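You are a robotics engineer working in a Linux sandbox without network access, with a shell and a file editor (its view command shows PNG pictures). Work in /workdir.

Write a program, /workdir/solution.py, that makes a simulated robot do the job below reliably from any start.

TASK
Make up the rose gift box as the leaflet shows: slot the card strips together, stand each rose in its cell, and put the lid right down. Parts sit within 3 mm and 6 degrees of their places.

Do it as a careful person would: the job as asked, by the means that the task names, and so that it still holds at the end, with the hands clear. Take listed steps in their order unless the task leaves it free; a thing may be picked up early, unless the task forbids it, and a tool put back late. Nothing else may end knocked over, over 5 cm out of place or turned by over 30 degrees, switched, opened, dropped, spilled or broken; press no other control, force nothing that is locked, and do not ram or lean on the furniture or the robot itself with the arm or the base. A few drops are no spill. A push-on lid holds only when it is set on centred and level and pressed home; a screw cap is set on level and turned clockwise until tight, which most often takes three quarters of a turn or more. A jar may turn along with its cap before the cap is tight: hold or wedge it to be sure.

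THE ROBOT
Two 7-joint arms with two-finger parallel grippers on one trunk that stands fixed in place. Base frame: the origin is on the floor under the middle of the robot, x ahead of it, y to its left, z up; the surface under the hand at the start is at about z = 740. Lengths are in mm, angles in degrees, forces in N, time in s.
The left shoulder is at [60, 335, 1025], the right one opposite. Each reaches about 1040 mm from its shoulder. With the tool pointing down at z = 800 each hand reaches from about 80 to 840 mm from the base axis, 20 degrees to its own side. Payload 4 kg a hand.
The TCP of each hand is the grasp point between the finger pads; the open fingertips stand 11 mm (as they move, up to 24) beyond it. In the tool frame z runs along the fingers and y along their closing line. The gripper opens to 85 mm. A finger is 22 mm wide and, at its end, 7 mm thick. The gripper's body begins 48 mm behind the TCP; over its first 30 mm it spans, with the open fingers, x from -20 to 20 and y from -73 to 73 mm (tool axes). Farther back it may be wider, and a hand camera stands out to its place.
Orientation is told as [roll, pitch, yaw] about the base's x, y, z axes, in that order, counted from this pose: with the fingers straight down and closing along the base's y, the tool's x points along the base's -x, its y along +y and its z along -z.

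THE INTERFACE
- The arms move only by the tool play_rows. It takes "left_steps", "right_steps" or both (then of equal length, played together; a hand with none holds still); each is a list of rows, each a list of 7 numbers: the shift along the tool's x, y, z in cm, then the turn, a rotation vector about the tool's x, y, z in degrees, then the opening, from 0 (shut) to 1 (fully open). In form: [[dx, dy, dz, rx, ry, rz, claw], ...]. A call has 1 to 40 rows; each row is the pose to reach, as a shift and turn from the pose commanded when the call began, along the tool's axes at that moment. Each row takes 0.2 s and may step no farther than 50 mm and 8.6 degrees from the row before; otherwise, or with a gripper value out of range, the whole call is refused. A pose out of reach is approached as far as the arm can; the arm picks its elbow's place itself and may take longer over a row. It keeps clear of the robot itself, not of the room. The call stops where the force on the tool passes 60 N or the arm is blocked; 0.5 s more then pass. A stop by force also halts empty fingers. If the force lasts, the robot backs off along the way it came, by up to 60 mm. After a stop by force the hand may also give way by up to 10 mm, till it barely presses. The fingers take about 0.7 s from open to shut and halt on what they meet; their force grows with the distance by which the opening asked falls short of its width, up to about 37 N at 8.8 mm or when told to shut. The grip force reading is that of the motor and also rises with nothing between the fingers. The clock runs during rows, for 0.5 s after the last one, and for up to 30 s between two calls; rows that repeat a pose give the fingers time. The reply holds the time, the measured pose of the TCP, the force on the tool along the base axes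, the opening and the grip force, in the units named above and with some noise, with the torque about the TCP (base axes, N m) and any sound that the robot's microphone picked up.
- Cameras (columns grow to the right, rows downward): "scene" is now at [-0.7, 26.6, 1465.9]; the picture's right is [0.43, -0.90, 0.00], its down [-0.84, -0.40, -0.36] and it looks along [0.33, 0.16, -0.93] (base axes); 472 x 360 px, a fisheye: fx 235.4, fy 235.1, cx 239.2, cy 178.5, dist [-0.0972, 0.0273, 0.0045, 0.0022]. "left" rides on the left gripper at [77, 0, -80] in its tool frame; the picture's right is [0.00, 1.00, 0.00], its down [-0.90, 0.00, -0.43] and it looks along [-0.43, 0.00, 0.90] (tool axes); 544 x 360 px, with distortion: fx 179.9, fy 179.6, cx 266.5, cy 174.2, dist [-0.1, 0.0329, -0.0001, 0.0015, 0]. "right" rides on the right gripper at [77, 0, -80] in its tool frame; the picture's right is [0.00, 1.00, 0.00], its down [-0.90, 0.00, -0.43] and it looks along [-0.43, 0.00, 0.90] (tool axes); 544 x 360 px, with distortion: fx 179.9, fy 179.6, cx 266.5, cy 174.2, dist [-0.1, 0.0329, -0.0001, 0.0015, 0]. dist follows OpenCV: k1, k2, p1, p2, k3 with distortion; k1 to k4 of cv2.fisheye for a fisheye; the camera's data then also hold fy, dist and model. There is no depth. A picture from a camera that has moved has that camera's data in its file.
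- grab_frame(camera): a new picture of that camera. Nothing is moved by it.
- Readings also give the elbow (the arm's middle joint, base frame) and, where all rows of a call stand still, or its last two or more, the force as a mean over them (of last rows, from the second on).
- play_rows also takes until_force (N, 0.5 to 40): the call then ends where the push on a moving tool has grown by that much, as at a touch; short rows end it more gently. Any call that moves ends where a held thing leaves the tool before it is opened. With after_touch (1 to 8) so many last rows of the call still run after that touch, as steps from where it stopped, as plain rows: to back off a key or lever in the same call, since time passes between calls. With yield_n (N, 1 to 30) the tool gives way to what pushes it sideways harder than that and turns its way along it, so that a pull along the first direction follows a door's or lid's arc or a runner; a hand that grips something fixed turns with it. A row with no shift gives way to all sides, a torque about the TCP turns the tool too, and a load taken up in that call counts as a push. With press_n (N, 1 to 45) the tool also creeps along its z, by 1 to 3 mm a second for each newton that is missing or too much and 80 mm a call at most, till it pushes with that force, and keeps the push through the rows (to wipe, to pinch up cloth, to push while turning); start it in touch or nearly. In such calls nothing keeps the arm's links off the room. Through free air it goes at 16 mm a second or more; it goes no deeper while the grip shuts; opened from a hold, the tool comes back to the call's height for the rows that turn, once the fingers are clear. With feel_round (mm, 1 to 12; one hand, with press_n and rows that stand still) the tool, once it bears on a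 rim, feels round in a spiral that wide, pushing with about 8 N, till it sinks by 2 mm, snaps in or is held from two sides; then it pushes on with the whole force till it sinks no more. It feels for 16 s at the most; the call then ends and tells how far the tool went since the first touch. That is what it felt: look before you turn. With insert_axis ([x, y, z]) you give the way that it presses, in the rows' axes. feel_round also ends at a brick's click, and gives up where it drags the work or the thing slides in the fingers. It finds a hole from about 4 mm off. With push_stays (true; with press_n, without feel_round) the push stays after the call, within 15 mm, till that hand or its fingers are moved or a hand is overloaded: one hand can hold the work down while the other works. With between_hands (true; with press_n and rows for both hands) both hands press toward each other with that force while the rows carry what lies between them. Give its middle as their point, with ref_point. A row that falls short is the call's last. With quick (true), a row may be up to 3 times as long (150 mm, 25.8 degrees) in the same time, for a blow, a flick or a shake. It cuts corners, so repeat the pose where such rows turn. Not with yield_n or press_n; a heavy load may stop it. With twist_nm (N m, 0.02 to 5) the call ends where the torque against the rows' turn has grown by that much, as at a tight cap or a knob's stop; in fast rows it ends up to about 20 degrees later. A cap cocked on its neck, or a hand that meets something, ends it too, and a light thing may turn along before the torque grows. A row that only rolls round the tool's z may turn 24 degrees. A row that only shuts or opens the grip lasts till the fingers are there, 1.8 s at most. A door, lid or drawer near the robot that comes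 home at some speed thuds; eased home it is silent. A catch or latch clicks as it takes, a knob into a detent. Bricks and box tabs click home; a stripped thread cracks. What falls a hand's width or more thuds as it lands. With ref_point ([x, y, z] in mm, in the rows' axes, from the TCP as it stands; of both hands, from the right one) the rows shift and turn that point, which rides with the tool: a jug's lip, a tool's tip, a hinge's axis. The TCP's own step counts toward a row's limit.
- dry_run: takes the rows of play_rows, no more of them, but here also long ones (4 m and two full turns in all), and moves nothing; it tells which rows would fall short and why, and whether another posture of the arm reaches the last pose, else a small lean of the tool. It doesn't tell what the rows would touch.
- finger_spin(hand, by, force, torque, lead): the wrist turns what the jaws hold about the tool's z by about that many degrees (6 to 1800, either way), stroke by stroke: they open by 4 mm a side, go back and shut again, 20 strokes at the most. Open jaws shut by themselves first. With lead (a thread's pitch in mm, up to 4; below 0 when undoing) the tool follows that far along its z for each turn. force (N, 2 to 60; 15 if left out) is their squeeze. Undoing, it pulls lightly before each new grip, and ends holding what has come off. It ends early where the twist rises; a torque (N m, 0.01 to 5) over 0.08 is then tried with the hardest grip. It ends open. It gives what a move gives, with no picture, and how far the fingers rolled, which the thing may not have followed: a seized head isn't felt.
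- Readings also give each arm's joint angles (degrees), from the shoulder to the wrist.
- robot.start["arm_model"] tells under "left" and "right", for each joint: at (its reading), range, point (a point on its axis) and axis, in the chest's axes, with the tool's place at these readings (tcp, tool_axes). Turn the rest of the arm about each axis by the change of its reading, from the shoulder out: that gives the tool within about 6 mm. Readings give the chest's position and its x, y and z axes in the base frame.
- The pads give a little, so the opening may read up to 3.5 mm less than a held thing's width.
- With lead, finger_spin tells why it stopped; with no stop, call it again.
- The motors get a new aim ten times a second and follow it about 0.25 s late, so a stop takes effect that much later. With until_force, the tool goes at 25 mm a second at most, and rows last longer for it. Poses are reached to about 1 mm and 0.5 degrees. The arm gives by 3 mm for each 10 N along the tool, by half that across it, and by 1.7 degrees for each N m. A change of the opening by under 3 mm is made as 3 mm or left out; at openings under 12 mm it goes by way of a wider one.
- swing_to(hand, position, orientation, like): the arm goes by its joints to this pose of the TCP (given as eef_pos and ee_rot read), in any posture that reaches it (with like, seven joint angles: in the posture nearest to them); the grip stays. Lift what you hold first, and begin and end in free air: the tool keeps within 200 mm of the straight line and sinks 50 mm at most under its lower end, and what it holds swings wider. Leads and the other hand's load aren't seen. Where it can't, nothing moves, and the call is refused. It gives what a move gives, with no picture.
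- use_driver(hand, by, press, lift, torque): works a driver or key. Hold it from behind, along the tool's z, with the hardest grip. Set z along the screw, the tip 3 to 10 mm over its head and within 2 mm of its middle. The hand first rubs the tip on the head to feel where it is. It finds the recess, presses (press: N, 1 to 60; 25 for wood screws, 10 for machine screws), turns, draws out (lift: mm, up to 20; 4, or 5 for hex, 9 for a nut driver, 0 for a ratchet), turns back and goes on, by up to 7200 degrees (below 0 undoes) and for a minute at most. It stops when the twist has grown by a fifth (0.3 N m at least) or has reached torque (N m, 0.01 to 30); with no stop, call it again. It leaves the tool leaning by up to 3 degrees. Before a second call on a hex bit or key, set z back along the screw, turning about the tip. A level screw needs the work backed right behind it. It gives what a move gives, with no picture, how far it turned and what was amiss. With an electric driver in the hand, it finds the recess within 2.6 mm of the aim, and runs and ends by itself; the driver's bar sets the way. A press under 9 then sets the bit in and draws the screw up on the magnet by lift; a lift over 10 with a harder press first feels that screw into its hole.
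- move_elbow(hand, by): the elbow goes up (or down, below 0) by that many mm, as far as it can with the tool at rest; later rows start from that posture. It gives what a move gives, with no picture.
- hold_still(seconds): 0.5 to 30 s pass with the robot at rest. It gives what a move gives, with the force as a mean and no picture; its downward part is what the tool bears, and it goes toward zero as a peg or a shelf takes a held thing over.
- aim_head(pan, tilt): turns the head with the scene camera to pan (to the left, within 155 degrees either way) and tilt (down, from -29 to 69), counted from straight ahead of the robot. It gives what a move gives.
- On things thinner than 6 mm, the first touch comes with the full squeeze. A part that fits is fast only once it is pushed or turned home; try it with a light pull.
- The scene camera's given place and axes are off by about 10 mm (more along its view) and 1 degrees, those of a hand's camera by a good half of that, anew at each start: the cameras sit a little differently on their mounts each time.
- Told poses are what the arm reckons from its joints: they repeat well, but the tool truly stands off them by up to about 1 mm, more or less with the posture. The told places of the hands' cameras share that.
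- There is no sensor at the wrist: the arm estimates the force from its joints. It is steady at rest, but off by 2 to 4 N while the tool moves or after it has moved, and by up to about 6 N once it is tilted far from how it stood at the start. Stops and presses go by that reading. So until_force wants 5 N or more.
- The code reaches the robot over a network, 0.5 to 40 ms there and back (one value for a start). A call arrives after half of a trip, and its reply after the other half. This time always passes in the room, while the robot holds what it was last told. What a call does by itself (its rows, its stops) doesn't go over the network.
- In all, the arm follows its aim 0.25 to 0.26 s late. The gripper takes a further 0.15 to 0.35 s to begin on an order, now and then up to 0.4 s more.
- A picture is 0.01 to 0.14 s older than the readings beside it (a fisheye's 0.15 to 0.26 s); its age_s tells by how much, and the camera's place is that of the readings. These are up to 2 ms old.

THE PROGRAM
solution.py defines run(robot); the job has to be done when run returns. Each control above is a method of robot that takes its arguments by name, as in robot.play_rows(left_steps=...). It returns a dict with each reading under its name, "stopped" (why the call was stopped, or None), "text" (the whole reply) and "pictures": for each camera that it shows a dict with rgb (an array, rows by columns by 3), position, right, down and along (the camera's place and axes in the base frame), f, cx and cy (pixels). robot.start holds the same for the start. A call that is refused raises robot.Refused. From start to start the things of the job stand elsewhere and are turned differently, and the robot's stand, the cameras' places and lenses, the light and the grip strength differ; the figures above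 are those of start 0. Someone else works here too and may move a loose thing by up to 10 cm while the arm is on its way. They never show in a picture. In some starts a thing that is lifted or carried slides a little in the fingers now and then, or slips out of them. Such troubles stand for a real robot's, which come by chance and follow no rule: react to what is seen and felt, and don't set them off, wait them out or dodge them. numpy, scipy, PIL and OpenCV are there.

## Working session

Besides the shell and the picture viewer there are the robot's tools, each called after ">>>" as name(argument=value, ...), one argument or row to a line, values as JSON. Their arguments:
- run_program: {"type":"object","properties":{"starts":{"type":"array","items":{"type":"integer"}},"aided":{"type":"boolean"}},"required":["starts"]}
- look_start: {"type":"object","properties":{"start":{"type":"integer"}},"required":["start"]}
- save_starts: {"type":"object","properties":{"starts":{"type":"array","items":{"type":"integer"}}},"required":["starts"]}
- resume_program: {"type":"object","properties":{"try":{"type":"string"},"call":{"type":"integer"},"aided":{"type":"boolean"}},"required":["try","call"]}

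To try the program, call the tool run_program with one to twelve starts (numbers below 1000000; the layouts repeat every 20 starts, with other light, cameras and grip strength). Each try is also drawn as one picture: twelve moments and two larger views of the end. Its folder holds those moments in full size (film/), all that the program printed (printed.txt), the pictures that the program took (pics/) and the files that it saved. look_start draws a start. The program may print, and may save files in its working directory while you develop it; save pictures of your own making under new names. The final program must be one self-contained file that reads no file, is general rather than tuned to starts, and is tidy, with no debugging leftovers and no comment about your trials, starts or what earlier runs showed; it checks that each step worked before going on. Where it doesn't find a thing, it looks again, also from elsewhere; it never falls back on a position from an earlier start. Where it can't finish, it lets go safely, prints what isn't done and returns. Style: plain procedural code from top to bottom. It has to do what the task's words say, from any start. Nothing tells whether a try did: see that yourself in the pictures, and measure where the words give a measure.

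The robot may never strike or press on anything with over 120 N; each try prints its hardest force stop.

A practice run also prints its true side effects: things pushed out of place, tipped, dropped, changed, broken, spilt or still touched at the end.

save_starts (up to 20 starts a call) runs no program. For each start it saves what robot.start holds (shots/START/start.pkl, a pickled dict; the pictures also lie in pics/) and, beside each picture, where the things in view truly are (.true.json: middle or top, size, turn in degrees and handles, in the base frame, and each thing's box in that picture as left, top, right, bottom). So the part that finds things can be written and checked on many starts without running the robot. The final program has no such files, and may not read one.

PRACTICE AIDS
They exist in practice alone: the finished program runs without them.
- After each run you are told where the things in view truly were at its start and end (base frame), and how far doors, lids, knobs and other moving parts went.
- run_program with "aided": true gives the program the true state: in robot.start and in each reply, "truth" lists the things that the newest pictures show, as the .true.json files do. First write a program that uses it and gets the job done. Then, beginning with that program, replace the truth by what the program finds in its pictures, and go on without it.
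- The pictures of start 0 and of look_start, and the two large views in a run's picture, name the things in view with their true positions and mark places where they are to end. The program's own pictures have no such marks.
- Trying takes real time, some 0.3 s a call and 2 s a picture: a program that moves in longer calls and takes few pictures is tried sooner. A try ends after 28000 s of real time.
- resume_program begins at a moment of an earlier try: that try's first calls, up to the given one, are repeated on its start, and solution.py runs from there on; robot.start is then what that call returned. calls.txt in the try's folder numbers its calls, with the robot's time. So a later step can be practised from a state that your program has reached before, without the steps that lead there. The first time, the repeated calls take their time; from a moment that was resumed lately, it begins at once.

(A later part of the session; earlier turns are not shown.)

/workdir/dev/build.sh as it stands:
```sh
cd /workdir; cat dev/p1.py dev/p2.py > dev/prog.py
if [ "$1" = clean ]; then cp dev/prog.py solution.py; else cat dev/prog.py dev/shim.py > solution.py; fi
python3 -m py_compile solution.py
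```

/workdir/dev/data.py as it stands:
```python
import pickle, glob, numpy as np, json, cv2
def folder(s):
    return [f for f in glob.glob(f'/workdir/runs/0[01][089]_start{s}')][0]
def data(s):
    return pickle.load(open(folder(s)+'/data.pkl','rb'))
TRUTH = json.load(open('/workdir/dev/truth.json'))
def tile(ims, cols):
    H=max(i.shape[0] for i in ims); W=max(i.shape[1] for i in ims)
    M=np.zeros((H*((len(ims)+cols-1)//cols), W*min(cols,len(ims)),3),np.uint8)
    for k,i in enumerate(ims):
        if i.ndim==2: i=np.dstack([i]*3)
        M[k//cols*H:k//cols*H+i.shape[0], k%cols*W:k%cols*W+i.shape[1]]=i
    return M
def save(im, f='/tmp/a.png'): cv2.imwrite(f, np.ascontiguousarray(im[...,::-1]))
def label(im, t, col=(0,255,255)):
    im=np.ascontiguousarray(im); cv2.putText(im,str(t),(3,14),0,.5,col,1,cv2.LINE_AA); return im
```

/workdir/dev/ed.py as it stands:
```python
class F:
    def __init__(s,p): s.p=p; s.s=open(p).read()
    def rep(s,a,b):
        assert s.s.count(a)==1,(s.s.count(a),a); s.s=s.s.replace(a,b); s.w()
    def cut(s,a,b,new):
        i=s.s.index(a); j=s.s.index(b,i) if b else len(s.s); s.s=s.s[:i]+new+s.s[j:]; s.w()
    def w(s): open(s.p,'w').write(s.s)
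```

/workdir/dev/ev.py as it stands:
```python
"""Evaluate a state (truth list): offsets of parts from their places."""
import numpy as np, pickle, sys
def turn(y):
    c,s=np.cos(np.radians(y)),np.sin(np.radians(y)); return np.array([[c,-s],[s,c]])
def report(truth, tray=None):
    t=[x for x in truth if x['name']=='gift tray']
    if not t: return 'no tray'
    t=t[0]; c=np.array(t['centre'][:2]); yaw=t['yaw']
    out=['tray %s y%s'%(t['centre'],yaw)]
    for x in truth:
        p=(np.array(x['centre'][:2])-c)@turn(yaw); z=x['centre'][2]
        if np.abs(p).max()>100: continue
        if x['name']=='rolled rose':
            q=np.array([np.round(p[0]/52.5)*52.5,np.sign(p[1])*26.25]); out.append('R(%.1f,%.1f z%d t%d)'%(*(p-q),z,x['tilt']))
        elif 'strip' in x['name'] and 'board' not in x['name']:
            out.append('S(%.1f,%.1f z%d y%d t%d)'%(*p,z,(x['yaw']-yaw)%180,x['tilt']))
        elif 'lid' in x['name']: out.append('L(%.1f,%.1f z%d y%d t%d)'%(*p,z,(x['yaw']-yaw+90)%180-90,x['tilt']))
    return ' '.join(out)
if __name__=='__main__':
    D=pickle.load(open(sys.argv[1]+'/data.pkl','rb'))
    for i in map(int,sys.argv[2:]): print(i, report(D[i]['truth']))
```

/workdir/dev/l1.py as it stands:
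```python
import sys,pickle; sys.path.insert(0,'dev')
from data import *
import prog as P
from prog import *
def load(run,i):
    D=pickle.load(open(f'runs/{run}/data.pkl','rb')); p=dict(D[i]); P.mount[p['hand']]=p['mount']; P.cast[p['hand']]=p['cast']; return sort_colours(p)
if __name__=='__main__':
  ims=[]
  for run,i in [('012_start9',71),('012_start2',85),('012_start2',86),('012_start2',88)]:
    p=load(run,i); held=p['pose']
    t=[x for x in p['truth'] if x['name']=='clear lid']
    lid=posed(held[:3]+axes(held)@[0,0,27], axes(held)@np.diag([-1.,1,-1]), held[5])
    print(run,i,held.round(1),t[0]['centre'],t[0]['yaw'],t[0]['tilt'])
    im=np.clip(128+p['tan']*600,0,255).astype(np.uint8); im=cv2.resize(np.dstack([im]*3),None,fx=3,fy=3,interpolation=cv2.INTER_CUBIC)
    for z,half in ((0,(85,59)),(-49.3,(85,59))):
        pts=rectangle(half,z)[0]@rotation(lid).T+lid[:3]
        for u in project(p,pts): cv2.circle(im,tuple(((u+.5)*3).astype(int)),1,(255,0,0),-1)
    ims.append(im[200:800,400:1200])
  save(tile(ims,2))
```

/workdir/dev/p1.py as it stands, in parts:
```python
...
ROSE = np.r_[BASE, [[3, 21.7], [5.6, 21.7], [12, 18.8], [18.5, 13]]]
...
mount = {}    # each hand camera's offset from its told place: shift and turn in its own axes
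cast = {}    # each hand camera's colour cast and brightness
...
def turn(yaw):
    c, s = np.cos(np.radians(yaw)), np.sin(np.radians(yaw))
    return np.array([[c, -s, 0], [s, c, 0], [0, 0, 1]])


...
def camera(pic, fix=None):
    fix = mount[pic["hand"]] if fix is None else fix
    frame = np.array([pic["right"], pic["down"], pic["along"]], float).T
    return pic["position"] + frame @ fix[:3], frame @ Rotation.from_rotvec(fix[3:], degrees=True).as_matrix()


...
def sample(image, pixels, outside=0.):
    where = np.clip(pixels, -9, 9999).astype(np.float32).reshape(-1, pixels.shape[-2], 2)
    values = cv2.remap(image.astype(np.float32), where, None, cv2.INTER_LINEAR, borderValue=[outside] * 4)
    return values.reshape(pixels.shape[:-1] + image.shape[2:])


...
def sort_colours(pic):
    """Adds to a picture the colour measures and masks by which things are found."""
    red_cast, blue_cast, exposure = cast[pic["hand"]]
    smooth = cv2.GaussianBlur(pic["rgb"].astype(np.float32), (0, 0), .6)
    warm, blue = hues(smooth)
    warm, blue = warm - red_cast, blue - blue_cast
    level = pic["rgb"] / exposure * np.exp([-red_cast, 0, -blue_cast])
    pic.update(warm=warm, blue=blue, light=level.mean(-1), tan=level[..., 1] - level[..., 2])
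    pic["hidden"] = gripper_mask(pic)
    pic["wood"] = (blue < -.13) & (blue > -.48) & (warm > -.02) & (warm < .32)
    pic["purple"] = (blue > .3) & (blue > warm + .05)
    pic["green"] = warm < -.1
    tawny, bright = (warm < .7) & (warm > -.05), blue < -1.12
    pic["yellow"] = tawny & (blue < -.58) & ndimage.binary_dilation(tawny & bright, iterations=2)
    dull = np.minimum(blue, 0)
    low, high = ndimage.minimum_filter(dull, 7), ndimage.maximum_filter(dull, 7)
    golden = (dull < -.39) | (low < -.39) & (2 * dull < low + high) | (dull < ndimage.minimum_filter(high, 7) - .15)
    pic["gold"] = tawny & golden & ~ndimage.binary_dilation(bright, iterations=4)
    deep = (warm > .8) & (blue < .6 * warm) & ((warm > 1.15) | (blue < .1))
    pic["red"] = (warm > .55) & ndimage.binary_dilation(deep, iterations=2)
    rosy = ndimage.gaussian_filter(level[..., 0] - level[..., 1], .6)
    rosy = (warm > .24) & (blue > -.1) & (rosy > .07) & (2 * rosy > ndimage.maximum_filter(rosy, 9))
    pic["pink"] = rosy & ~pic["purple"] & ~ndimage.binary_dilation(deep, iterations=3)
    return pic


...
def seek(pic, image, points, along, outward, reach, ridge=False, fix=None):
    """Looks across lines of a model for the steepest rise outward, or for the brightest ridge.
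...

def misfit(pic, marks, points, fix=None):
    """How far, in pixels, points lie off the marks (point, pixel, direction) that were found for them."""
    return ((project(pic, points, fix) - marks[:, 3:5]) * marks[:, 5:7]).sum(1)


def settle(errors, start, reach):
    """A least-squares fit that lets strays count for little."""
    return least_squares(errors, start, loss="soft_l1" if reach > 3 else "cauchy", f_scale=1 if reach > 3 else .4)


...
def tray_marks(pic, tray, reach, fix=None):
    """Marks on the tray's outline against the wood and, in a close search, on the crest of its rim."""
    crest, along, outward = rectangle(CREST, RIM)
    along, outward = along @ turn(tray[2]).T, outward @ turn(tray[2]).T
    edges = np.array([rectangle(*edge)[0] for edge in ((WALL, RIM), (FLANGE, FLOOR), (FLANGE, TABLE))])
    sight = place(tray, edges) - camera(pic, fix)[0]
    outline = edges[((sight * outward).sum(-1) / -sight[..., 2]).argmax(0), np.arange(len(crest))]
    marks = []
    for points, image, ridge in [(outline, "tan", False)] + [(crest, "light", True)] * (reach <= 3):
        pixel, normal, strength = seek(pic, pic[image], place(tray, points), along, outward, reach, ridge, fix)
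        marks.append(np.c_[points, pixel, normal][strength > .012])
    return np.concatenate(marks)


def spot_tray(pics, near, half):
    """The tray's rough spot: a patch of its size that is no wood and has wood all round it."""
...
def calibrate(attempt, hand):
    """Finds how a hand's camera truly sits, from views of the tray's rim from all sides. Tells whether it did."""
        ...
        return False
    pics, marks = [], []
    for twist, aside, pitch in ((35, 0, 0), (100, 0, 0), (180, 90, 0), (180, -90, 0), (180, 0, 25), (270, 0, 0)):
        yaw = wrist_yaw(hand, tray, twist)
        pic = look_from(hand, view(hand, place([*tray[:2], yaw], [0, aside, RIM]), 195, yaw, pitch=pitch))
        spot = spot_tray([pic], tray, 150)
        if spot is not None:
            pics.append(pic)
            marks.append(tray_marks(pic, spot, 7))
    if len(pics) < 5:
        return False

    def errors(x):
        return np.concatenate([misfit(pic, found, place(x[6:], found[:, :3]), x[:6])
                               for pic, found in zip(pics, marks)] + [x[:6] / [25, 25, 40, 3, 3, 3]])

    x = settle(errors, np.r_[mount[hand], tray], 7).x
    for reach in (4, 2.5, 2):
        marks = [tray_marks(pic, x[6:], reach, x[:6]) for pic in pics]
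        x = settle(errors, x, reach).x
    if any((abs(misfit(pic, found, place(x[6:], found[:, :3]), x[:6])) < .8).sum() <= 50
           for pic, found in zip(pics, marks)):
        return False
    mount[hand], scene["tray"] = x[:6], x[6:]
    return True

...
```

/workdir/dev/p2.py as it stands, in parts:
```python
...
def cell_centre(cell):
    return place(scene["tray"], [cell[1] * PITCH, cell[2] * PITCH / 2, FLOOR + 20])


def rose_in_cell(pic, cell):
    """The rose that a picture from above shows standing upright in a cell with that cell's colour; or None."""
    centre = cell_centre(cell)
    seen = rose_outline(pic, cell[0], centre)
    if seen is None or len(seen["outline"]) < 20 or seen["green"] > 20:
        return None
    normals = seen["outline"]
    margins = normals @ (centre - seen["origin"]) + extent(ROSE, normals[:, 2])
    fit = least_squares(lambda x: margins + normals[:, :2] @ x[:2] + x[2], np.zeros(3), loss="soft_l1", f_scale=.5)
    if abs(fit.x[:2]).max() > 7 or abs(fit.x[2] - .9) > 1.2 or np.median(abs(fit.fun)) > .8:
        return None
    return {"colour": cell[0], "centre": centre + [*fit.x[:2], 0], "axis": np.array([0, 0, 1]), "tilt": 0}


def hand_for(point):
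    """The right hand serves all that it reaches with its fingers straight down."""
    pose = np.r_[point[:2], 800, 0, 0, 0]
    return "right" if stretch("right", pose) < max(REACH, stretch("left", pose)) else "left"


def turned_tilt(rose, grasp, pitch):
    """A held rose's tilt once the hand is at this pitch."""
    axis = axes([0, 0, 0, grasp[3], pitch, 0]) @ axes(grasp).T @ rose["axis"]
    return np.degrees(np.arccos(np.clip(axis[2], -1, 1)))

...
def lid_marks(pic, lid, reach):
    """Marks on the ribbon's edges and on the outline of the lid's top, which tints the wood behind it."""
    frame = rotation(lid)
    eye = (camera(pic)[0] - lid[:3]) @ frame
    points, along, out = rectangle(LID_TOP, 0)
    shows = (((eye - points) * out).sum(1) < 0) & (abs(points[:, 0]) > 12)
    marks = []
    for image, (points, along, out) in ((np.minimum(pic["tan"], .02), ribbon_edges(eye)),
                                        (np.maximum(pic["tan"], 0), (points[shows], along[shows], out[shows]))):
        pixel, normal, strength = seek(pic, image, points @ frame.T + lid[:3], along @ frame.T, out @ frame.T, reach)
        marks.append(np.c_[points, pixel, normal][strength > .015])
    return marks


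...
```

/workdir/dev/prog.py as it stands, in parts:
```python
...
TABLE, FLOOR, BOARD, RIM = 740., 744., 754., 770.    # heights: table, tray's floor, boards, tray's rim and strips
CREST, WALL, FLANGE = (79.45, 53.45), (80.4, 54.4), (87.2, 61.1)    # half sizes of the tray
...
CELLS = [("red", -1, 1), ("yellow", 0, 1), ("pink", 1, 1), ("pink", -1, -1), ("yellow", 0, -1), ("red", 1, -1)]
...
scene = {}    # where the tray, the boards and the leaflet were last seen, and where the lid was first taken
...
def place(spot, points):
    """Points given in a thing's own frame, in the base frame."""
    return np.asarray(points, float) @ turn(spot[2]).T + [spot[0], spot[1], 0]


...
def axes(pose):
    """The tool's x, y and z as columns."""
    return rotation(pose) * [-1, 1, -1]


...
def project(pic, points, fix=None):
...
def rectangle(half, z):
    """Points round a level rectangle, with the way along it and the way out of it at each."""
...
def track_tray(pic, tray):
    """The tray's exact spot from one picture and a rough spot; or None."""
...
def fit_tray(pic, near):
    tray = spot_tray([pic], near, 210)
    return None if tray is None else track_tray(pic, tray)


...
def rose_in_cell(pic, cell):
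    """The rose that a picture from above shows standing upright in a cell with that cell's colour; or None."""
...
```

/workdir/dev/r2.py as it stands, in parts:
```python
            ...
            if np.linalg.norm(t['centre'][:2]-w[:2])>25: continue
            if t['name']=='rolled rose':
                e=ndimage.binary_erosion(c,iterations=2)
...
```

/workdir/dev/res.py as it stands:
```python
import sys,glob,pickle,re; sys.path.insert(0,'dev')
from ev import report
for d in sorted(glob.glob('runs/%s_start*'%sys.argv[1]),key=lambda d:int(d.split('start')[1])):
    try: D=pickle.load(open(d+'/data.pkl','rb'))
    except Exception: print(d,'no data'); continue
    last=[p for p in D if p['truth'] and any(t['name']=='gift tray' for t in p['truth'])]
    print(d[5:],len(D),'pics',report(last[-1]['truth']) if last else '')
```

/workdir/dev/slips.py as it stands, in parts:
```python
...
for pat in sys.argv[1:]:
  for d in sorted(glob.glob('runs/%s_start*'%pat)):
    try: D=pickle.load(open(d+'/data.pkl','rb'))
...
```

```bash
cd /workdir; python3 dev/res.py 021 | sed 's/ z7[56][47] t0//g; s/tray .*\] //; s/ z757//g; s/ t0//g' | cut -c1-220; sed -n 1,34p runs/021_start18/log.txt | grep -v "  pic" | cut -c1-130
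```

```text
021_start1 142 pics y61.0 S(-0.5,0.9 y0) S(-26.4,0.2 y90) S(25.1,0.2 y90) R(0.1,-0.6) R(-0.7,0.7) R(-0.1,-0.6) R(-0.8,0.1) R(-0.7,-0.3) R(-1.0,0.1) L(0.0,0.0 z779 y0)
021_start2 267 pics y-176.0 S(0.0,0.0 y0) S(-26.1,-0.2 y90) S(26.1,0.2 y90) R(0.2,-0.5) R(-11.8,15.0 z857) R(1.6,0.7) R(0.2,0.2) R(-1.3,-1.4)
021_start5 128 pics y-179.0 S(0.0,0.0 y0) S(-26.0,0.5 y90) S(26.0,0.5 y90) R(-0.1,-0.3) R(-0.5,-0.2) R(-0.0,0.8) R(0.0,-0.8) R(0.5,-0.8) R(0.0,-0.7) L(-1.0,0.0 z779 y0)
021_start15 128 pics y58.0 S(0.0,0.0 y0) S(26.1,-0.2 y90) S(-26.1,0.2 y91) R(-0.6,-0.3) R(1.2,-0.1) R(-0.7,0.1) R(-1.5,-0.3) R(0.2,-0.2) R(-1.1,-0.8) L(-0.8,-0.5 z779 y1)
021_start16 125 pics y-4.0 S(0.0,0.0 y0) S(-26.1,0.2 y90) S(26.1,-0.2 y90) R(0.4,0.9) R(-0.1,-0.8) R(0.2,-0.5) R(0.8,0.5) R(0.2,-0.2) R(-0.4,-0.9) L(1.0,0.1 z779 y0)
021_start17 120 pics y-108.0 S(0.0,0.0 y0) S(-26.6,0.8 y90) S(26.2,0.1 y90 t2) R(-0.7,1.7) R(-0.2,1.0) R(-0.2,0.7) R(0.8,0.5) R(-0.1,-0.0) R(-0.5,-1.0) L(-0.3,1.0 z779 y0)
021_start18 32 pics y-155.0
021_start19 114 pics y-157.0 S(1.3,0.5 y0) S(-25.6,1.1 y90) S(27.3,0.4 y90) R(0.3,-0.8) R(0.7,-0.1) R(1.0,-0.1) R(1.2,0.2) R(1.5,0.3) R(0.6,0.4) L(0.4,0.9 z779 y0)
== calibrate 0 left t 6.9 calls 2
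      3 l [520.0, 110.0, 1030.0, 0.0, 0.0, 90.0] e [0.3, -1.0, -0.2, 0.0, 0.0, -0.1] F [-1.0, -0.6, 1.0] w 85.0 
      5 l [520.0, -20.0, 1030.0, 0.0, 0.0, 90.0] e [-0.2, -0.4, -0.6, 0.0, 0.0, -0.1] F [-0.9, 0.9, 1.2] w 85.0 
   spot_tray -> [617.0, -19.0, 27.0]
      7 l [610.1, -19.3, 866.0, 0.0, 0.0, 2.6] e [0.1, 0.3, -0.1, 0.2, 0.3, 0.1] F [-2.7, 0.1, 1.8] w 85.0 
   spot_tray -> [626.0, -19.0, 27.0]
      9 l [614.3, -25.4, 866.0, 0.0, 0.0, 67.6] e [-0.1, 0.0, -0.4, 0.1, -0.2, -0.1] F [-1.3, -0.2, 0.8] w 85.0 
   spot_tray -> [629.0, -25.0, 27.0]
      11 l [574.6, -98.7, 866.0, 0.0, 0.0, 147.6] e [-0.6, 0.3, -0.3, 0.0, 0.1, 0.0] F [-1.1, 0.5, 0.4] w 85.0 
   spot_tray -> [620.0, -40.0, 27.0]
      13 l [671.1, 53.2, 866.0, 0.0, 0.0, 147.6] e [-0.0, 0.7, -0.2, 0.0, 0.2, 0.0] F [-1.7, 1.2, 1.2] w 85.0 
   spot_tray -> [629.0, -19.0, 27.0]
      15 l [588.1, -0.6, 859.9, 0.0, 25.0, 147.6] e [-0.6, 0.3, 0.2, 0.0, 0.1, 0.0] F [-1.3, -1.8, 1.3] w 85.0 
   spot_tray -> [623.0, -31.0, 27.0]
      17 l [588.1, -0.6, 866.0, 0.0, 25.0, 147.6] e [-0.1, 0.3, -0.3, 0.0, 0.1, 0.0] F [-1.9, -0.7, -0.8] w 85.0 
      18 l [620.7, -13.1, 866.0, 0.0, 0.0, 237.6] e [0.3, 0.2, -0.6, -0.1, 0.0, 0.0] F [-2.0, 1.1, 0.8] w 85.0 
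   spot_tray -> [635.0, -25.0, 27.0]
      20 l [620.7, -13.1, 950.0, 0.0, 0.0, 237.6] e [0.6, 0.5, -0.2, -0.1, 0.0, -0.1] F [-1.9, 0.5, 0.6] w 85.0 
      21 l [400.0, 380.0, 1030.0, 0.0, 0.0, 237.6] e [1.0, -0.6, 0.0, 0.0, -0.2, 0.1] F [-1.9, 0.2, 0.3] w 85.0 
== calibrate 1 left t 41.4 calls 22
      23 l [460.0, 180.0, 1030.0, 0.0, 0.0, 90.0] e [0.0, -0.8, 0.2, 0.0, -0.1, 0.1] F [-1.0, -0.3, 0.2] w 85.0 
      25 l [460.0, 50.0, 1030.0, 0.0, 0.0, 90.0] e [-0.2, -0.4, -0.2, 0.0, -0.1, 0.0] F [-2.0, -0.1, 1.6] w 85.0 
   spot_tray -> [614.0, -16.0, 30.0]
      27 l [607.1, -16.3, 866.0, 0.0, 0.0, 2.6] e [-0.4, -0.3, -0.7, 0.2, 0.1, 0.2] F [-2.9, 0.6, 0.0] w 85.0 
```

```bash
cd /workdir && awk '/== fill_cell 0 4/{p=1} p' runs/021_start2/log.txt | grep "== fill\|cell y\|spot_roses\|fit_rose\|put_" | sed 's/^ *//; s/, /,/g' | cut -c1-120 | sed -n 1,42p; grep -A14 "== fill_cell 0 4" runs/021_start16/log.txt | grep -v "^      [0-9]\|_tray" | cut -c1-110 | tail -3;  grep -B4 "fit_rose None" runs/021_start16/log.txt | cut -c1-140
```

```text
== fill_cell 0 4 t 803.0 calls 533
cell y [0,1] [0.3,-1.2]
spot_roses r512,21(1.0) y566,21(1.0) r623,-126(1.0) p623,33(1.0) p518,-36(1.0) y524,-258(0.9)
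fit_rose [[520.9,-31.1,766.7],0.0]
put_on_board -> [556.8,-366.5,775.5]
== fill_cell 1 4 t 843.4 calls 559
cell y [0,1] [0.2,-0.9]
spot_roses r512,21(1.0) y566,24(1.0) p554,-366(1.0) r626,-126(1.0) p623,33(1.0) y527,-261(0.9)
fit_rose [[557.4,-366.8,775.7],0.0]
put_in_cell -> None
== fill_cell 2 4 t 891.6 calls 591
cell y [0,1] [0.3,-0.8]
spot_roses r512,21(1.0) y566,21(1.0) r623,-126(1.0) p623,33(1.0) p515,-36(1.0) y527,-255(1.0)
fit_rose [[520.6,-30.3,766.5],0.0]
put_on_board -> [556.8,-366.5,775.5]
== fill_cell 3 4 t 936.9 calls 621
cell y [0,1] [0.4,-1.0]
spot_roses r512,21(1.0) y566,21(1.0) p554,-369(1.0) r623,-129(1.0) p623,33(1.0) y527,-255(1.0)
fit_rose [[556.9,-366.6,775.5],0.0]
put_in_cell -> None
== fill_cell 4 4 t 986.4 calls 653
cell y [0,1] [0.1,-1.3]
spot_roses r512,21(1.0) y566,24(1.0) r623,-129(1.0) p623,33(1.0) p518,-33(1.0) y527,-267(0.9)
fit_rose [[530.3,-245.8,774.5],0.0]
put_in_cell -> None
== fill_cell 5 4 t 1035.9 calls 685
cell y [0,1] [0.1,-1.4]
cell y [0,-1] [2.3,0.0]
spot_roses r512,21(1.0) r626,-126(1.0) p623,33(1.0) p518,-33(1.0) y575,-33(1.0) y569,30(0.9)
put_in_cell -> None
== fill_cell 6 4 t 1067.0 calls 703
cell y [0,1] [0.3,-0.9]
cell y [0,-1] [0.3,-0.2]
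spot_roses r512,21(1.0) r623,-129(1.0) p623,33(1.0) p518,-36(1.0) y569,30(1.0) y572,-33(1.0)
== fill_cell 0 5 t 1077.8 calls 708
cell y [0,1] [0.1,-0.7]
cell y [0,-1] [-0.2,-0.3]
spot_roses r512,21(1.0) r626,-126(1.0) p623,33(1.0) p518,-33(1.0) y572,-33(1.0) y569,30(1.0)
fit_rose [[631.3,-139.7,759.4],177.5]
put_on_board -> [556.8,-366.5,777.7]
fit_rose [[555.3,-368.2,778.1],133.3]
put_on_board -> [556.8,-366.5,775.5]
   cell p [-1, -1] [-0.7, -0.1]
    pic 93 call 324
    pic 94 call 326
      327 r [390.7, -175.6, 853.0, 0.0, 0.0, -72.9] e [-0.6, 0.3, 0.1, -0.3, -0.1, -0.0] F [0.0, 0.0, -0.7] w 85.1 
    pic 95 call 328
      329 r [360.2, -76.7, 847.3, 0.0, 0.0, -72.9] e [-0.3, 0.6, -0.1, -0.3, -0.1, -0.1] F [-0.2, -2.5, -1.4] w 85.1 
    pic 96 call 330
   fit_rose None
```

```bash
cd /workdir && cat > /tmp/h.py <<'E'
import sys,re; sys.path.insert(0,'dev')
from l1 import *
np.set_printoptions(suppress=True,precision=2,linewidth=200)
ls=P.least_squares
def ls2(*a,**k):
    r=ls(*a,**k); global R; R=r; return r
P.least_squares=ls2
ims=[]
def crop(p,c,w=110,h=80):
    u,v=project(p,c).astype(int); v=min(max(v,h),360-h); u=min(max(u,w),544-w); b=p['rgb'].copy()
    for n,col in (('pink',(255,0,255)),('red',(255,128,0)),('yellow',(0,255,255)),('green',(0,255,0))): b[p[n]]=col
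    return [cv2.resize(x[v-h:v+h,u-w:u+w],None,fx=1.5,fy=1.5) for x in (p['rgb'],b)]
run='021_start2'
idx=[int(re.search(r'pic (\d+) call',l)[1]) for l in open(f'runs/{run}/log.txt').read().split('== fill_cell')[1:]]
for i in idx[9:24:2]:
    p=load(run,i); P.scene.update(p['scene']); P.scene['tray']=fit_tray(p,p['scene']['tray']); out=[]
    for c in CELLS:
        R=None; r=rose_in_cell(p,c); out.append('-' if R is None else '%sb%.1f m%.1f'%('' if r else 'X',R.x[2],np.median(abs(R.fun))))
    print(i,out)
ims+=crop(load(run,idx[15]),place(P.scene['tray'],[0,0,770]))
for i in (95,96): ims+=crop(load('021_start16',i),np.array([368,-107,760.]))
p=load('021_start18',2); print(p['cast'])
for i in (2,4):
    p=load('021_start18',i); ims+=[cv2.resize(p['rgb'],(330,240))]
save(tile(ims,4))
E
python3 /tmp/h.py
```

```text
116 ['b0.9 m0.4', 'b1.1 m0.6', 'b1.5 m0.3', 'Xb2.4 m0.9', '-', '-']
131 ['b1.0 m0.3', 'b1.1 m0.6', 'b1.6 m0.5', 'b1.4 m0.2', '-', '-']
134 ['b1.1 m0.3', 'b1.1 m0.5', 'b1.6 m0.4', 'Xb2.8 m1.2', '-', '-']
147 ['b1.1 m0.4', 'b0.8 m0.4', 'b1.7 m0.4', 'Xb3.6 m1.0', '-', '-']
162 ['b1.0 m0.3', 'b1.2 m0.5', 'b1.7 m0.4', 'b1.6 m0.4', '-', '-']
172 ['b1.0 m0.3', 'b1.0 m0.5', 'b1.6 m0.4', 'b1.6 m0.4', 'b0.7 m0.6', '-']
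185 ['b1.0 m0.2', 'b1.0 m0.7', 'Xb2.7 m1.0', 'Xb3.2 m0.8', 'b0.8 m0.6', 'b1.5 m0.5']
200 ['b0.9 m0.3', 'b1.3 m0.5', 'b1.6 m0.3', 'Xb2.6 m0.8', 'b0.8 m0.7', 'b1.6 m0.5']
(np.float32(-0.011370331), np.float32(0.07186127), np.float32(236.54395))
```

View /tmp/a.png

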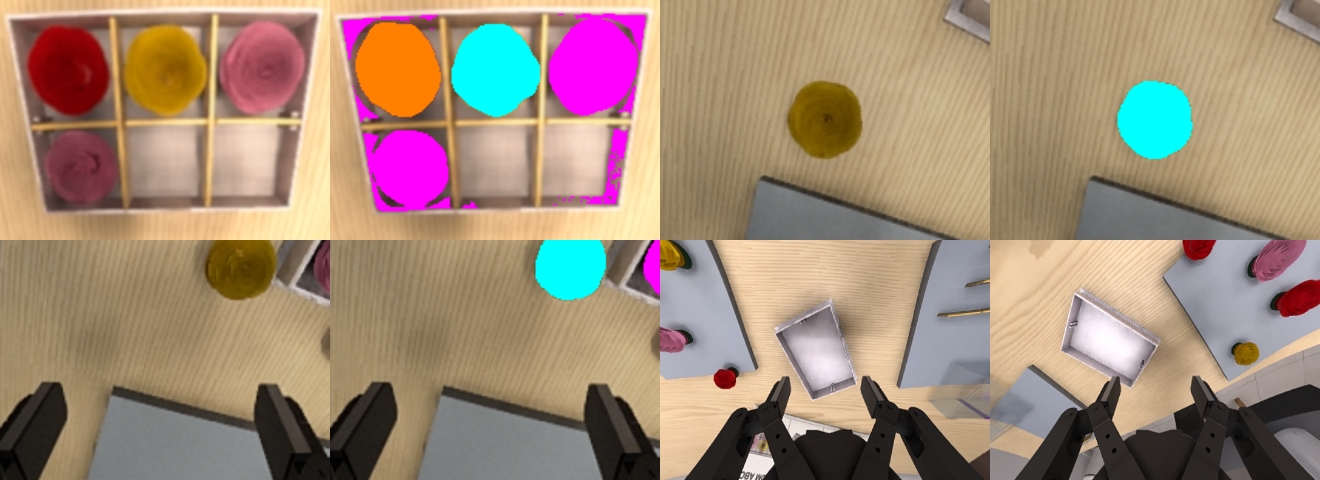

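```bash
cd /workdir && cat > /tmp/e.py <<'E'
import sys; sys.path.insert(0,'dev')
from ed import F
f=F('dev/p2.py')
f.cut('def rose_in_cell(pic, cell):','def hand_for','''def rose_in_cell(pic, cell):
    """The rose that a picture from above shows standing upright in a cell with that cell's colour; or None."""
    colour, centre = cell[0], cell_centre(cell)
    outward = np.array([turn(angle)[:, 0] for angle in range(0, 360, 10)])
    rings = np.array([outward * radius + [0, 0, height] for height, radius in ROSE])
    outline = outermost(centre + rings - camera(pic)[0], rings, outward)
    image, x = pic["blue"] if colour == "yellow" else -pic["warm"], np.zeros(3)
    for reach in (7, 4, 2.5):
        points = centre + outline + [*x[:2], 0]
        pixel, normal, strength = seek(pic, image, points, np.cross([0, 0, 1], outward), outward, reach)
        marks = np.c_[outline, pixel, normal][strength > .04]
        if len(marks) < 26:
            return None
        fit = settle(lambda x: misfit(pic, marks, centre + marks[:, :3] + [*x[:2], 0]) + x[2], x, reach)
        x = fit.x
    centre[:2] += x[:2]
    bloom, green = (sample(pic[name], project(pic, centre + outline * np.linspace(.1, reach, 12)[:, None, None]))
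                    for name, reach in ((colour, .8), ("green", 1.2)))
    if bloom.mean() < .8 or green.mean() > .02 or abs(x[2] - .5) > 1.8 or np.median(abs(fit.fun)) > .9:
        return None
    return {"colour": colour, "centre": centre, "axis": np.array([0, 0, 1]), "tilt": 0}


''')
f=F('dev/p1.py')
f.rep('''    sight = place(tray, edges) - camera(pic, fix)[0]
    outline = edges[((sight * outward).sum(-1) / -sight[..., 2]).argmax(0), np.arange(len(crest))]
''','''    outline = outermost(place(tray, edges) - camera(pic, fix)[0], edges, outward)
''')
f.rep('''def misfit(pic''','''def outermost(sights, edges, outward):
    """Of several edges that run round a thing, the points that make its outline, given the lines of sight to them."""
    return edges[((sights * outward).sum(-1) / -sights[..., 2]).argmax(0), np.arange(len(outward))]


def misfit(pic''')
E
python3 /tmp/e.py; sh dev/build.sh
cat > dev/g.py <<'E'
import sys,re,glob; sys.path.insert(0,'dev')
from l1 import *
from multiprocessing import Pool
np.set_printoptions(suppress=True,precision=2,linewidth=200)
st=P.settle
def st2(*a):
    global R; R=st(*a); return R
P.settle=st2
def one(d):
    global R
    D=pickle.load(open(d+'/data.pkl','rb'))
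    idx=[int(re.search(r'pic (\d+) call',l)[1]) for l in open(d+'/log.txt').read().split('== fill_cell')[1:] if 'pic ' in l]
    E=[];B=[]
    for i in idx:
        p=dict(D[i]); P.mount[p['hand']]=p['mount']; P.cast[p['hand']]=p['cast']; sort_colours(p); P.scene.update(p['scene'])
        tr=fit_tray(p,p['scene']['tray'])
        if tr is None: continue
        P.scene['tray']=tr; tt=[t for t in p['truth'] if t['name']=='gift tray'][0]; T=tr[:2]-tt['centre'][:2]
        for c in CELLS:
            R=None; r=rose_in_cell(p,c); t=min([t for t in p['truth'] if t['name']=='rolled rose'],key=lambda t:np.linalg.norm(t['centre']-cell_centre(c)))
            there=np.linalg.norm(t['centre']-cell_centre(c))<8 and t['tilt']<6
            if r is not None and there: E.append([*(r['centre'][:2]-t['centre'][:2]-T),R.x[2],np.median(abs(R.fun)),len(R.fun),'ryp'.index(c[0][0])])
            elif r is not None or there: B.append((d[5:],i,c,r is not None,t['centre'],t['tilt'],R and (R.x,np.median(abs(R.fun)))))
    return E,B
out=Pool(8).map(one,[d for a in sys.argv[1:] for d in sorted(glob.glob('runs/%s_start*'%a))])
E=np.array([e for o in out for e in o[0]]); B=[b for o in out for b in o[1]]
for k in range(3):
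    e=E[E[:,5]==k][:,:5]; print('ryp'[k],len(e),'mean',e.mean(0),'sd',e.std(0),'min',e.min(0),'max',e.max(0))
print(len(B)); [print(*b) for b in B[:12]]
E
python3 dev/g.py 019 020 021
cat > /tmp/k.py <<'E'
import sys; sys.path.insert(0,'dev')
from l1 import *
np.set_printoptions(suppress=True,precision=1,linewidth=200)
D=pickle.load(open('runs/021_start18/data.pkl','rb'))
st=P.settle
def st2(e,s,r):
    R=st(e,s,r); print('  reach',r,R.x,len(R.fun),(abs(R.fun)<.8).sum()); return R
P.settle=st2
mf=P.misfit
for a in (0,8):
    it=iter(range(a+2,a+8)); P.mount['left']=np.zeros(6)
    P.search_tray=lambda h,k: np.array([617.,-19,27]); P.look_from=lambda h,p: load('021_start18',next(it))
    print(P.calibrate(0,'left'))
for i in range(2,8):
    p=load('021_start18',i); s=spot_tray([p],[617,-19,27],150); print(i,s,len(tray_marks(p,s,7)),len(tray_marks(p,s,2)),np.percentile(p['tan'][p['wood']],50).round(3))
E
python3 /tmp/k.py
```

```text
  reach 7 [  1.   -3.5 -21.1  -1.3  -1.2   0.3 629.8 -26.7  25.5] 250 200
  reach 4 [ -1.8  -0.8 -22.1  -0.6  -0.7   0.7 629.9 -27.   25. ] 444 371
  reach 2.5 [ -2.8   0.2 -21.6  -0.3  -0.5   0.8 629.8 -27.4  25. ] 884 744
  reach 2 [ -2.8   0.2 -21.6  -0.3  -0.5   0.8 629.8 -27.4  25. ] 867 748
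False
  reach 7 [ -0.4  -0.8 -21.8  -0.7  -0.9   0.3 629.5 -26.6  25.2] 239 188
  reach 4 [ -2.6  -0.2 -22.3  -0.6  -0.5   0.4 629.8 -26.9  25.3] 444 354
  reach 2.5 [ -3.6   0.6 -21.8  -0.3  -0.3   0.5 629.7 -27.3  25.3] 893 715
  reach 2 [ -3.6   0.6 -21.8  -0.3  -0.3   0.5 629.7 -27.3  25.3] 881 717
False
2 [626. -19.  27.] 36 39 0.187
3 [629. -25.  27.] 51 22 0.199
4 [620. -40.  27.] 20 21 0.189
5 [629. -19.  27.] 32 63 0.191
6 [623. -31.  27.] 62 25 0.197
7 [635. -25.  27.] 43 16 0.184multiprocessing.pool.RemoteTraceback: 
"""
Traceback (most recent call last):
  File "/workdir/dev/g.py", line 18, in one
    P.scene['tray']=tr; tt=[t for t in p['truth'] if t['name']=='gift tray'][0]; T=tr[:2]-tt['centre'][:2]
                           ~~~~~~~~~~~~~~~~~~~~~~~~~~~~~~~~~~~~~~~~~~~~~~~~~^^^
IndexError: list index out of range
"""

The above exception was the direct cause of the following exception:

Traceback (most recent call last):
  File "/workdir/dev/g.py", line 25, in <module>
    out=Pool(8).map(one,[d for a in sys.argv[1:] for d in sorted(glob.glob('runs/%s_start*'%a))])
IndexError: list index out of range
```

```bash
cd /workdir && sed -i "s/        if tr is None: continue/        if tr is None or not any(t['name']=='gift tray' for t in p['truth']): continue/" dev/g.py && python3 dev/g.py 019 020 021 2>&1 | cut -c1-200
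cat > /tmp/k.py <<'E'
import sys; sys.path.insert(0,'dev')
from l1 import *
np.set_printoptions(suppress=True,precision=1,linewidth=200)
fix=np.array([-2.8,.2,-21.6,-.3,-.5,.8]); tray=np.array([629.8,-27.4,25.]); ims=[]
for i in range(2,8):
    p=load('021_start18',i); m=tray_marks(p,tray,2,fix); e=misfit(p,m,place(tray,m[:,:3]),fix); print(i,len(m),(abs(e)<.8).sum(),end='; ')
    im=p['rgb'].copy(); im[p['hidden']]//=2; im=cv2.resize(im,None,fx=2,fy=2)
    for u in project(p,place(tray,rectangle(CREST,RIM)[0]),fix): cv2.circle(im,tuple((u*2+1).astype(int)),1,(255,0,0),-1)
    u,v=(project(p,place(tray,[0,0,770]),fix)*2).astype(int); v=max(v,170); u=min(max(u,220),1088-220); ims.append(im[v-170:v+170,u-220:u+220])
save(tile(ims,3))
import glob,re
for d in sorted(glob.glob('runs/02[01]_start*')):
    D=pickle.load(open(d+'/data.pkl','rb')); print(d[9:],[np.round([p for p in D if p['hand']==h][-1]['mount'][:3]).astype(int).tolist() for h in ('left','right') if any(p['hand']==h for p in D)],end=' ')
E
python3 /tmp/k.py
```

```text
r 301 mean [-0.11  0.14 -0.87  0.3  36.  ] sd [0.44 0.62 0.22 0.06 0.  ] min [-1.33 -1.92 -1.29  0.14 36.  ] max [ 0.83  1.39 -0.44  0.47 36.  ]
y 82 mean [-0.11  0.11 -1.22  0.26 35.82] sd [0.32 0.43 0.06 0.05 0.47] min [-0.69 -0.83 -1.3   0.16 33.  ] max [ 0.68  1.06 -1.01  0.42 36.  ]
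p 302 mean [-0.03  0.11  0.5   0.41 34.77] sd [0.66 0.63 0.3  0.12 1.85] min [-2.15 -1.62 -0.08  0.14 28.  ] max [ 1.72  1.33  1.34  0.84 36.  ]
276
019_start0 103 ('yellow', 0, 1) False [567.0, 92.0, 764.0] 0 (array([ 0.04, -0.8 , -1.57]), np.float64(0.353355602761632))
019_start0 104 ('yellow', 0, 1) False [567.0, 92.0, 764.0] 0 (array([ 0.06, -0.78, -1.39]), np.float64(0.3453311077822051))
019_start0 112 ('yellow', 0, 1) False [567.0, 92.0, 764.0] 0 (array([ 0.1 , -0.78, -1.66]), np.float64(0.3320006108300194))
019_start0 114 ('yellow', 0, 1) False [567.0, 92.0, 764.0] 0 (array([ 0.11, -0.87, -1.45]), np.float64(0.2957650298807457))
019_start0 116 ('yellow', 0, 1) False [567.0, 92.0, 764.0] 0 (array([ 0.19, -0.87, -1.46]), np.float64(0.3024324945686414))
019_start0 123 ('yellow', 0, 1) False [567.0, 92.0, 764.0] 0 (array([ 0.16, -0.83, -1.59]), np.float64(0.30707994535516825))
019_start0 133 ('yellow', 0, 1) False [567.0, 92.0, 764.0] 0 (array([ 0.19, -0.85, -1.41]), np.float64(0.36796244178101417))
019_start0 134 ('yellow', 0, 1) False [567.0, 92.0, 764.0] 0 (array([-0.04, -0.77, -1.54]), np.float64(0.29079777360095227))
019_start0 139 ('yellow', 0, 1) False [567.0, 92.0, 764.0] 0 (array([ 0.05, -1.  , -1.51]), np.float64(0.32481467835773203))
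019_start0 149 ('yellow', 0, 1) False [567.0, 92.0, 764.0] 0 (array([ 0.09, -0.74, -1.52]), np.float64(0.33885813564071965))
019_start0 156 ('yellow', 0, 1) False [567.0, 92.0, 764.0] 0 (array([ 0.02, -0.76, -1.51]), np.float64(0.30188178152426537))
019_start0 166 ('yellow', 0, 1) False [567.0, 92.0, 764.0] 0 (array([ 0.1 , -0.84, -1.37]), np.float64(0.3070516803818527))
2 153 133; 3 146 142; 4 140 135; 5 129 127; 6 117 54; 7 160 157; start10 [[1, 3, 3], [3, 3, 3]] start11 [[-4, -5, 2], [4, -2, 2]] start12 [[-1, 4, -10], [4, 1, 8]] start13 [[5, -1, 0], [9, 1, 4]] start14 [[1, 3, -12], [3, -3, 7]] start15 [[3, -1, -3], [12, -2, -9]] start3 [[1, 3, 9], [-1, -6, -1]] start4 [[3, -1, 11], [-2, 2, 7]] start1 [[5, -3, -9], [5, 7, -13]] start15 [[3, 0, -3], [12, -2, -9]] start16 [[8, 2, 5], [9, -3, -3]] start17 [[-3, -1, -1], [-3, 2, -12]] start18 [[0, 0, 0]] start19 [[-3, 2, 0], [-3, 3, 4]] start2 [[-2, 0, -12], [3, 4, 14]] start5 [[0, -2, -9], [1, 1, 5]] 
```

View /tmp/a.png

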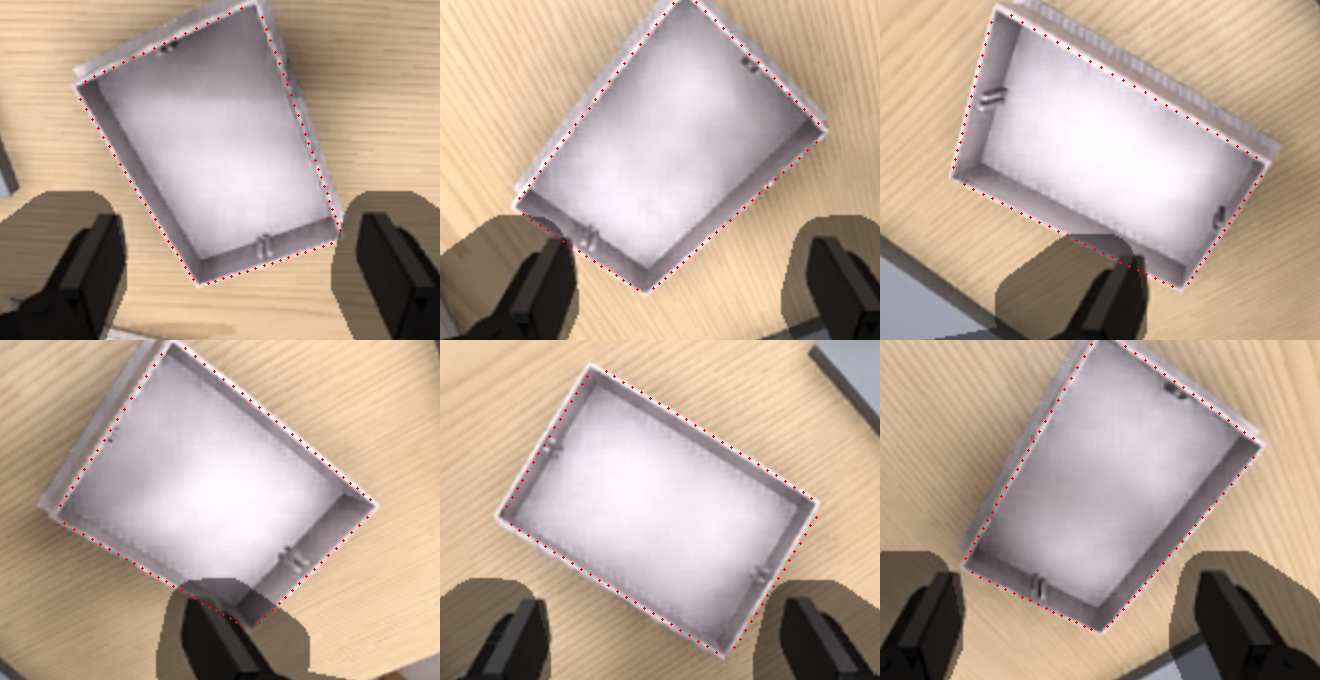

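```bash
cd /workdir && cat > /tmp/e.py <<'E'
import sys; sys.path.insert(0,'dev')
from ed import F
f=F('dev/p1.py')
f.rep("marks.append(tray_marks(pic, spot, 7))","marks.append(tray_marks(pic, spot, 14))")
f.rep('''tray], 7).x
    for reach in (4, 2.5, 2):''','''tray], 14).x
    for reach in (10, 7, 5, 4, 2.5, 2):''')
f.rep('''    pic.update(warm=warm, blue=blue, light=level.mean(-1), tan=level[..., 1] - level[..., 2])
''','''    pic.update(warm=warm, blue=blue, light=level.mean(-1))
    pic.update(ruddy=level[..., 0] - level[..., 1], tan=level[..., 1] - level[..., 2])
''')
f.rep('''    rosy = ndimage.gaussian_filter(level[..., 0] - level[..., 1], .6)
    rosy = (warm > .24) & (blue > -.1) & (rosy > .07) & (2 * rosy > ndimage.maximum_filter(rosy, 9))
''','''    ruddy = ndimage.gaussian_filter(pic["ruddy"], .6)
    rosy = (warm > .24) & (blue > -.1) & (ruddy > .07) & (2 * ruddy > ndimage.maximum_filter(ruddy, 9))
''')
f=F('dev/p2.py')
f.rep('''image, x = pic["blue"] if colour == "yellow" else -pic["warm"], np.zeros(3)''','''image, x = -pic["tan" if colour == "yellow" else "ruddy"], np.zeros(3)''')
f.rep("[strength > .04]","[strength > .015]")
f.rep("abs(x[2] - .5) > 1.8","abs(x[2]) > 1.8")
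E
python3 /tmp/e.py; sh dev/build.sh; python3 dev/g.py 019 020 021 2>&1 | cut -c1-200
cat > dev/k.py <<'E'
import sys,glob,re; sys.path.insert(0,'dev')
from l1 import *
from multiprocessing import Pool
np.set_printoptions(suppress=True,precision=1,linewidth=200)
def one(a):
    d,h=a; D=pickle.load(open(d+'/data.pkl','rb')); L=open(d+'/log.txt').read()
    if '== calibrate 0 '+h not in L: return
    seg=L.split('== calibrate 0 '+h)[1].split('==')[0]; idx=[int(i) for i in re.findall(r'pic (\d+) call',seg)][2:]
    t=np.array(eval(re.search(r'spot_tray -> (.*)',seg)[1])); it=iter(idx); pics=[]
    def lf(*a):
        p=dict(D[next(it)]); P.cast[h]=p['cast']; pics.append(sort_colours(p)); return p
    P.mount[h]=np.zeros(6); P.search_tray=lambda h,k: t; P.look_from=lf
    ok=P.calibrate(0,h); old=[p for p in D if p['hand']==h][-1]['mount']; tr=P.scene.get('tray')
    sh=[(abs(misfit(p,m,place(tr,m[:,:3])))<.8).mean() for p in pics for m in [tray_marks(p,tr,2)]] if ok else [0]
    return '%s%s %s d%.1f,%.2f s%.2f'%(d[9:].replace('start',''),h[0],'' if ok else 'FAIL',abs(P.mount[h]-old)[:3].max(),abs(P.mount[h]-old)[3:].max(),min(sh))+(str(P.mount[h]) if not old.any() else '')
print('; '.join(filter(None,Pool(8).map(one,[(d,h) for a in sys.argv[1:] for d in sorted(glob.glob('runs/%s_start*'%a)) for h in ('left','right')]))))
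E
python3 dev/k.py 020 021
```

```text
r 335 mean [-0.16  0.12  0.12  0.3  36.  ] sd [0.46 0.59 0.1  0.05 0.  ] min [-1.37 -1.84 -0.29  0.15 36.  ] max [ 1.05  1.43  0.37  0.43 36.  ]
y 324 mean [ 0.13  0.04  0.01  0.37 35.99] sd [0.38 0.48 0.11 0.08 0.11] min [-0.93 -0.97 -0.41  0.18 34.  ] max [ 0.9   1.15  0.2   0.55 36.  ]
p 302 mean [-0.06  0.12  0.37  0.3  36.  ] sd [0.55 0.55 0.14 0.07 0.06] min [-1.94 -1.22  0.08  0.15 35.  ] max [ 1.14  1.22  0.86  0.48 36.  ]
0
10l  d0.0,0.00 s0.89; 10r  d0.0,0.00 s0.91; 11l  d0.0,0.00 s0.86; 11r  d0.0,0.00 s0.97; 12l  d0.0,0.00 s0.94; 12r  d0.0,0.00 s0.98; 13l  d0.0,0.00 s0.91; 13r  d0.0,0.00 s0.98; 14l  d0.0,0.00 s0.89; 14r  d0.0,0.00 s0.83; 15l  d0.0,0.00 s0.87; 15r  d0.0,0.00 s0.88; 3l  d0.0,0.00 s0.89; 3r  d0.0,0.00 s0.91; 4l  d0.0,0.00 s0.83; 4r  d0.0,0.00 s0.97; 1l  d0.0,0.00 s0.91; 1r  d0.0,0.00 s0.97; 15l  d0.0,0.00 s0.93; 15r  d0.0,0.00 s0.95; 16l  d0.0,0.00 s0.93; 16r  d0.0,0.00 s0.98; 17l  d0.0,0.00 s0.92; 17r  d0.0,0.00 s0.96; 18l FAIL d0.0,0.00 s0.00[0. 0. 0. 0. 0. 0.]; 19l  d0.0,0.00 s0.90; 19r  d0.0,0.00 s0.98; 2l  d0.0,0.00 s0.91; 2r  d0.0,0.00 s0.77; 5l  d0.0,0.00 s0.95; 5r  d0.0,0.00 s0.89
```

```bash
cd /workdir && sed -i 's/abs(x\[2\]) > 1.8 or np.median(abs(fit.fun)) > .9/abs(x[2] - .2) > 1.3 or np.median(abs(fit.fun)) > .9/' dev/p2.py && cat > /tmp/k.py <<'E'
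import sys; sys.path.insert(0,'dev')
from l1 import *
np.set_printoptions(suppress=True,precision=1,linewidth=200)
st=P.settle
def st2(e,s,r):
    global R
    R=st(e,s,r); return R
P.settle=st2
for a in (0,8,16):
    it=iter(range(a+2,a+8)); P.mount['left']=np.zeros(6)
    P.search_tray=lambda h,k: np.array([617.,-19,27]); P.look_from=lambda h,p: load('021_start18',next(it))
    print(P.calibrate(0,'left'),R.x); x=R.x.copy()
    for i in range(a+2,a+8):
        p=load('021_start18',i); P.mount['left']=x[:6]; t=track_tray(p,x[6:]); print('  ',t-x[6:],(abs(R.fun)<.8).sum(),end='')
    print()
for i in range(2,8):
    p=load('021_start18',i); print((np.array(p['position'])-p['pose'][:3])@axes(p['pose']),(np.array(p['along'])@axes(p['pose'])*100), p['f'],[t['centre'] for t in p['truth'] if t['name']=='gift tray'])
E
python3 /tmp/k.py
```

```text
False [ -2.8   0.2 -21.6  -0.3  -0.5   0.8 629.8 -27.4  25. ]
   [-0.4  0.1  0.1] 151   [ 0.2 -0.1 -0. ] 144   [0.  0.1 0. ] 136   [-0.1 -0.1  0. ] 127   [1.7 1.9 0.5] 150   [ 0.3 -0.4 -0.1] 155
False [ -3.6   0.6 -21.8  -0.3  -0.3   0.5 629.7 -27.3  25.3]
   [-0.3  0.4 -0. ] 147   [ 0.1 -0.2 -0. ] 139   [ 0.1  0.1 -0. ] 140   [-0.  -0.1  0. ] 127   [1.5 2.2 0.3] 153   [ 0.1 -0.4  0. ] 159
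False [ -3.6   1.  -21.5  -0.2  -0.2   0.6 629.9 -27.4  25.2]
   [-0.3  0.1  0.1] 147   [ 0.1 -0.1  0. ] 147   [ 0.   0.1 -0. ] 137   [-0.1 -0.1 -0. ] 127   [1.2 2.1 0.4] 140   [ 0.3 -0.5 -0. ] 155
[ 73.2  -0.4 -72.6] [-43.    0.   90.3] 179.9 [[629.0, -27.0, 755.0]]
[ 73.7  -0.6 -73.1] [-43.    0.1  90.3] 179.9 [[629.0, -27.0, 755.0]]
[ 74.1   0.2 -72.8] [-43.   -0.   90.3] 179.9 [[629.0, -27.0, 755.0]]
[ 74.    0.2 -72.4] [-43.2  -0.1  90.2] 179.9 [[629.0, -27.0, 755.0]]
[ 74.2   0.2 -72.8] [-43.   -0.1  90.3] 179.9 [[629.0, -27.0, 755.0]]
[ 73.5   0.2 -72.6] [-43.   -0.   90.3] 179.9 [[629.0, -27.0, 755.0]]
```

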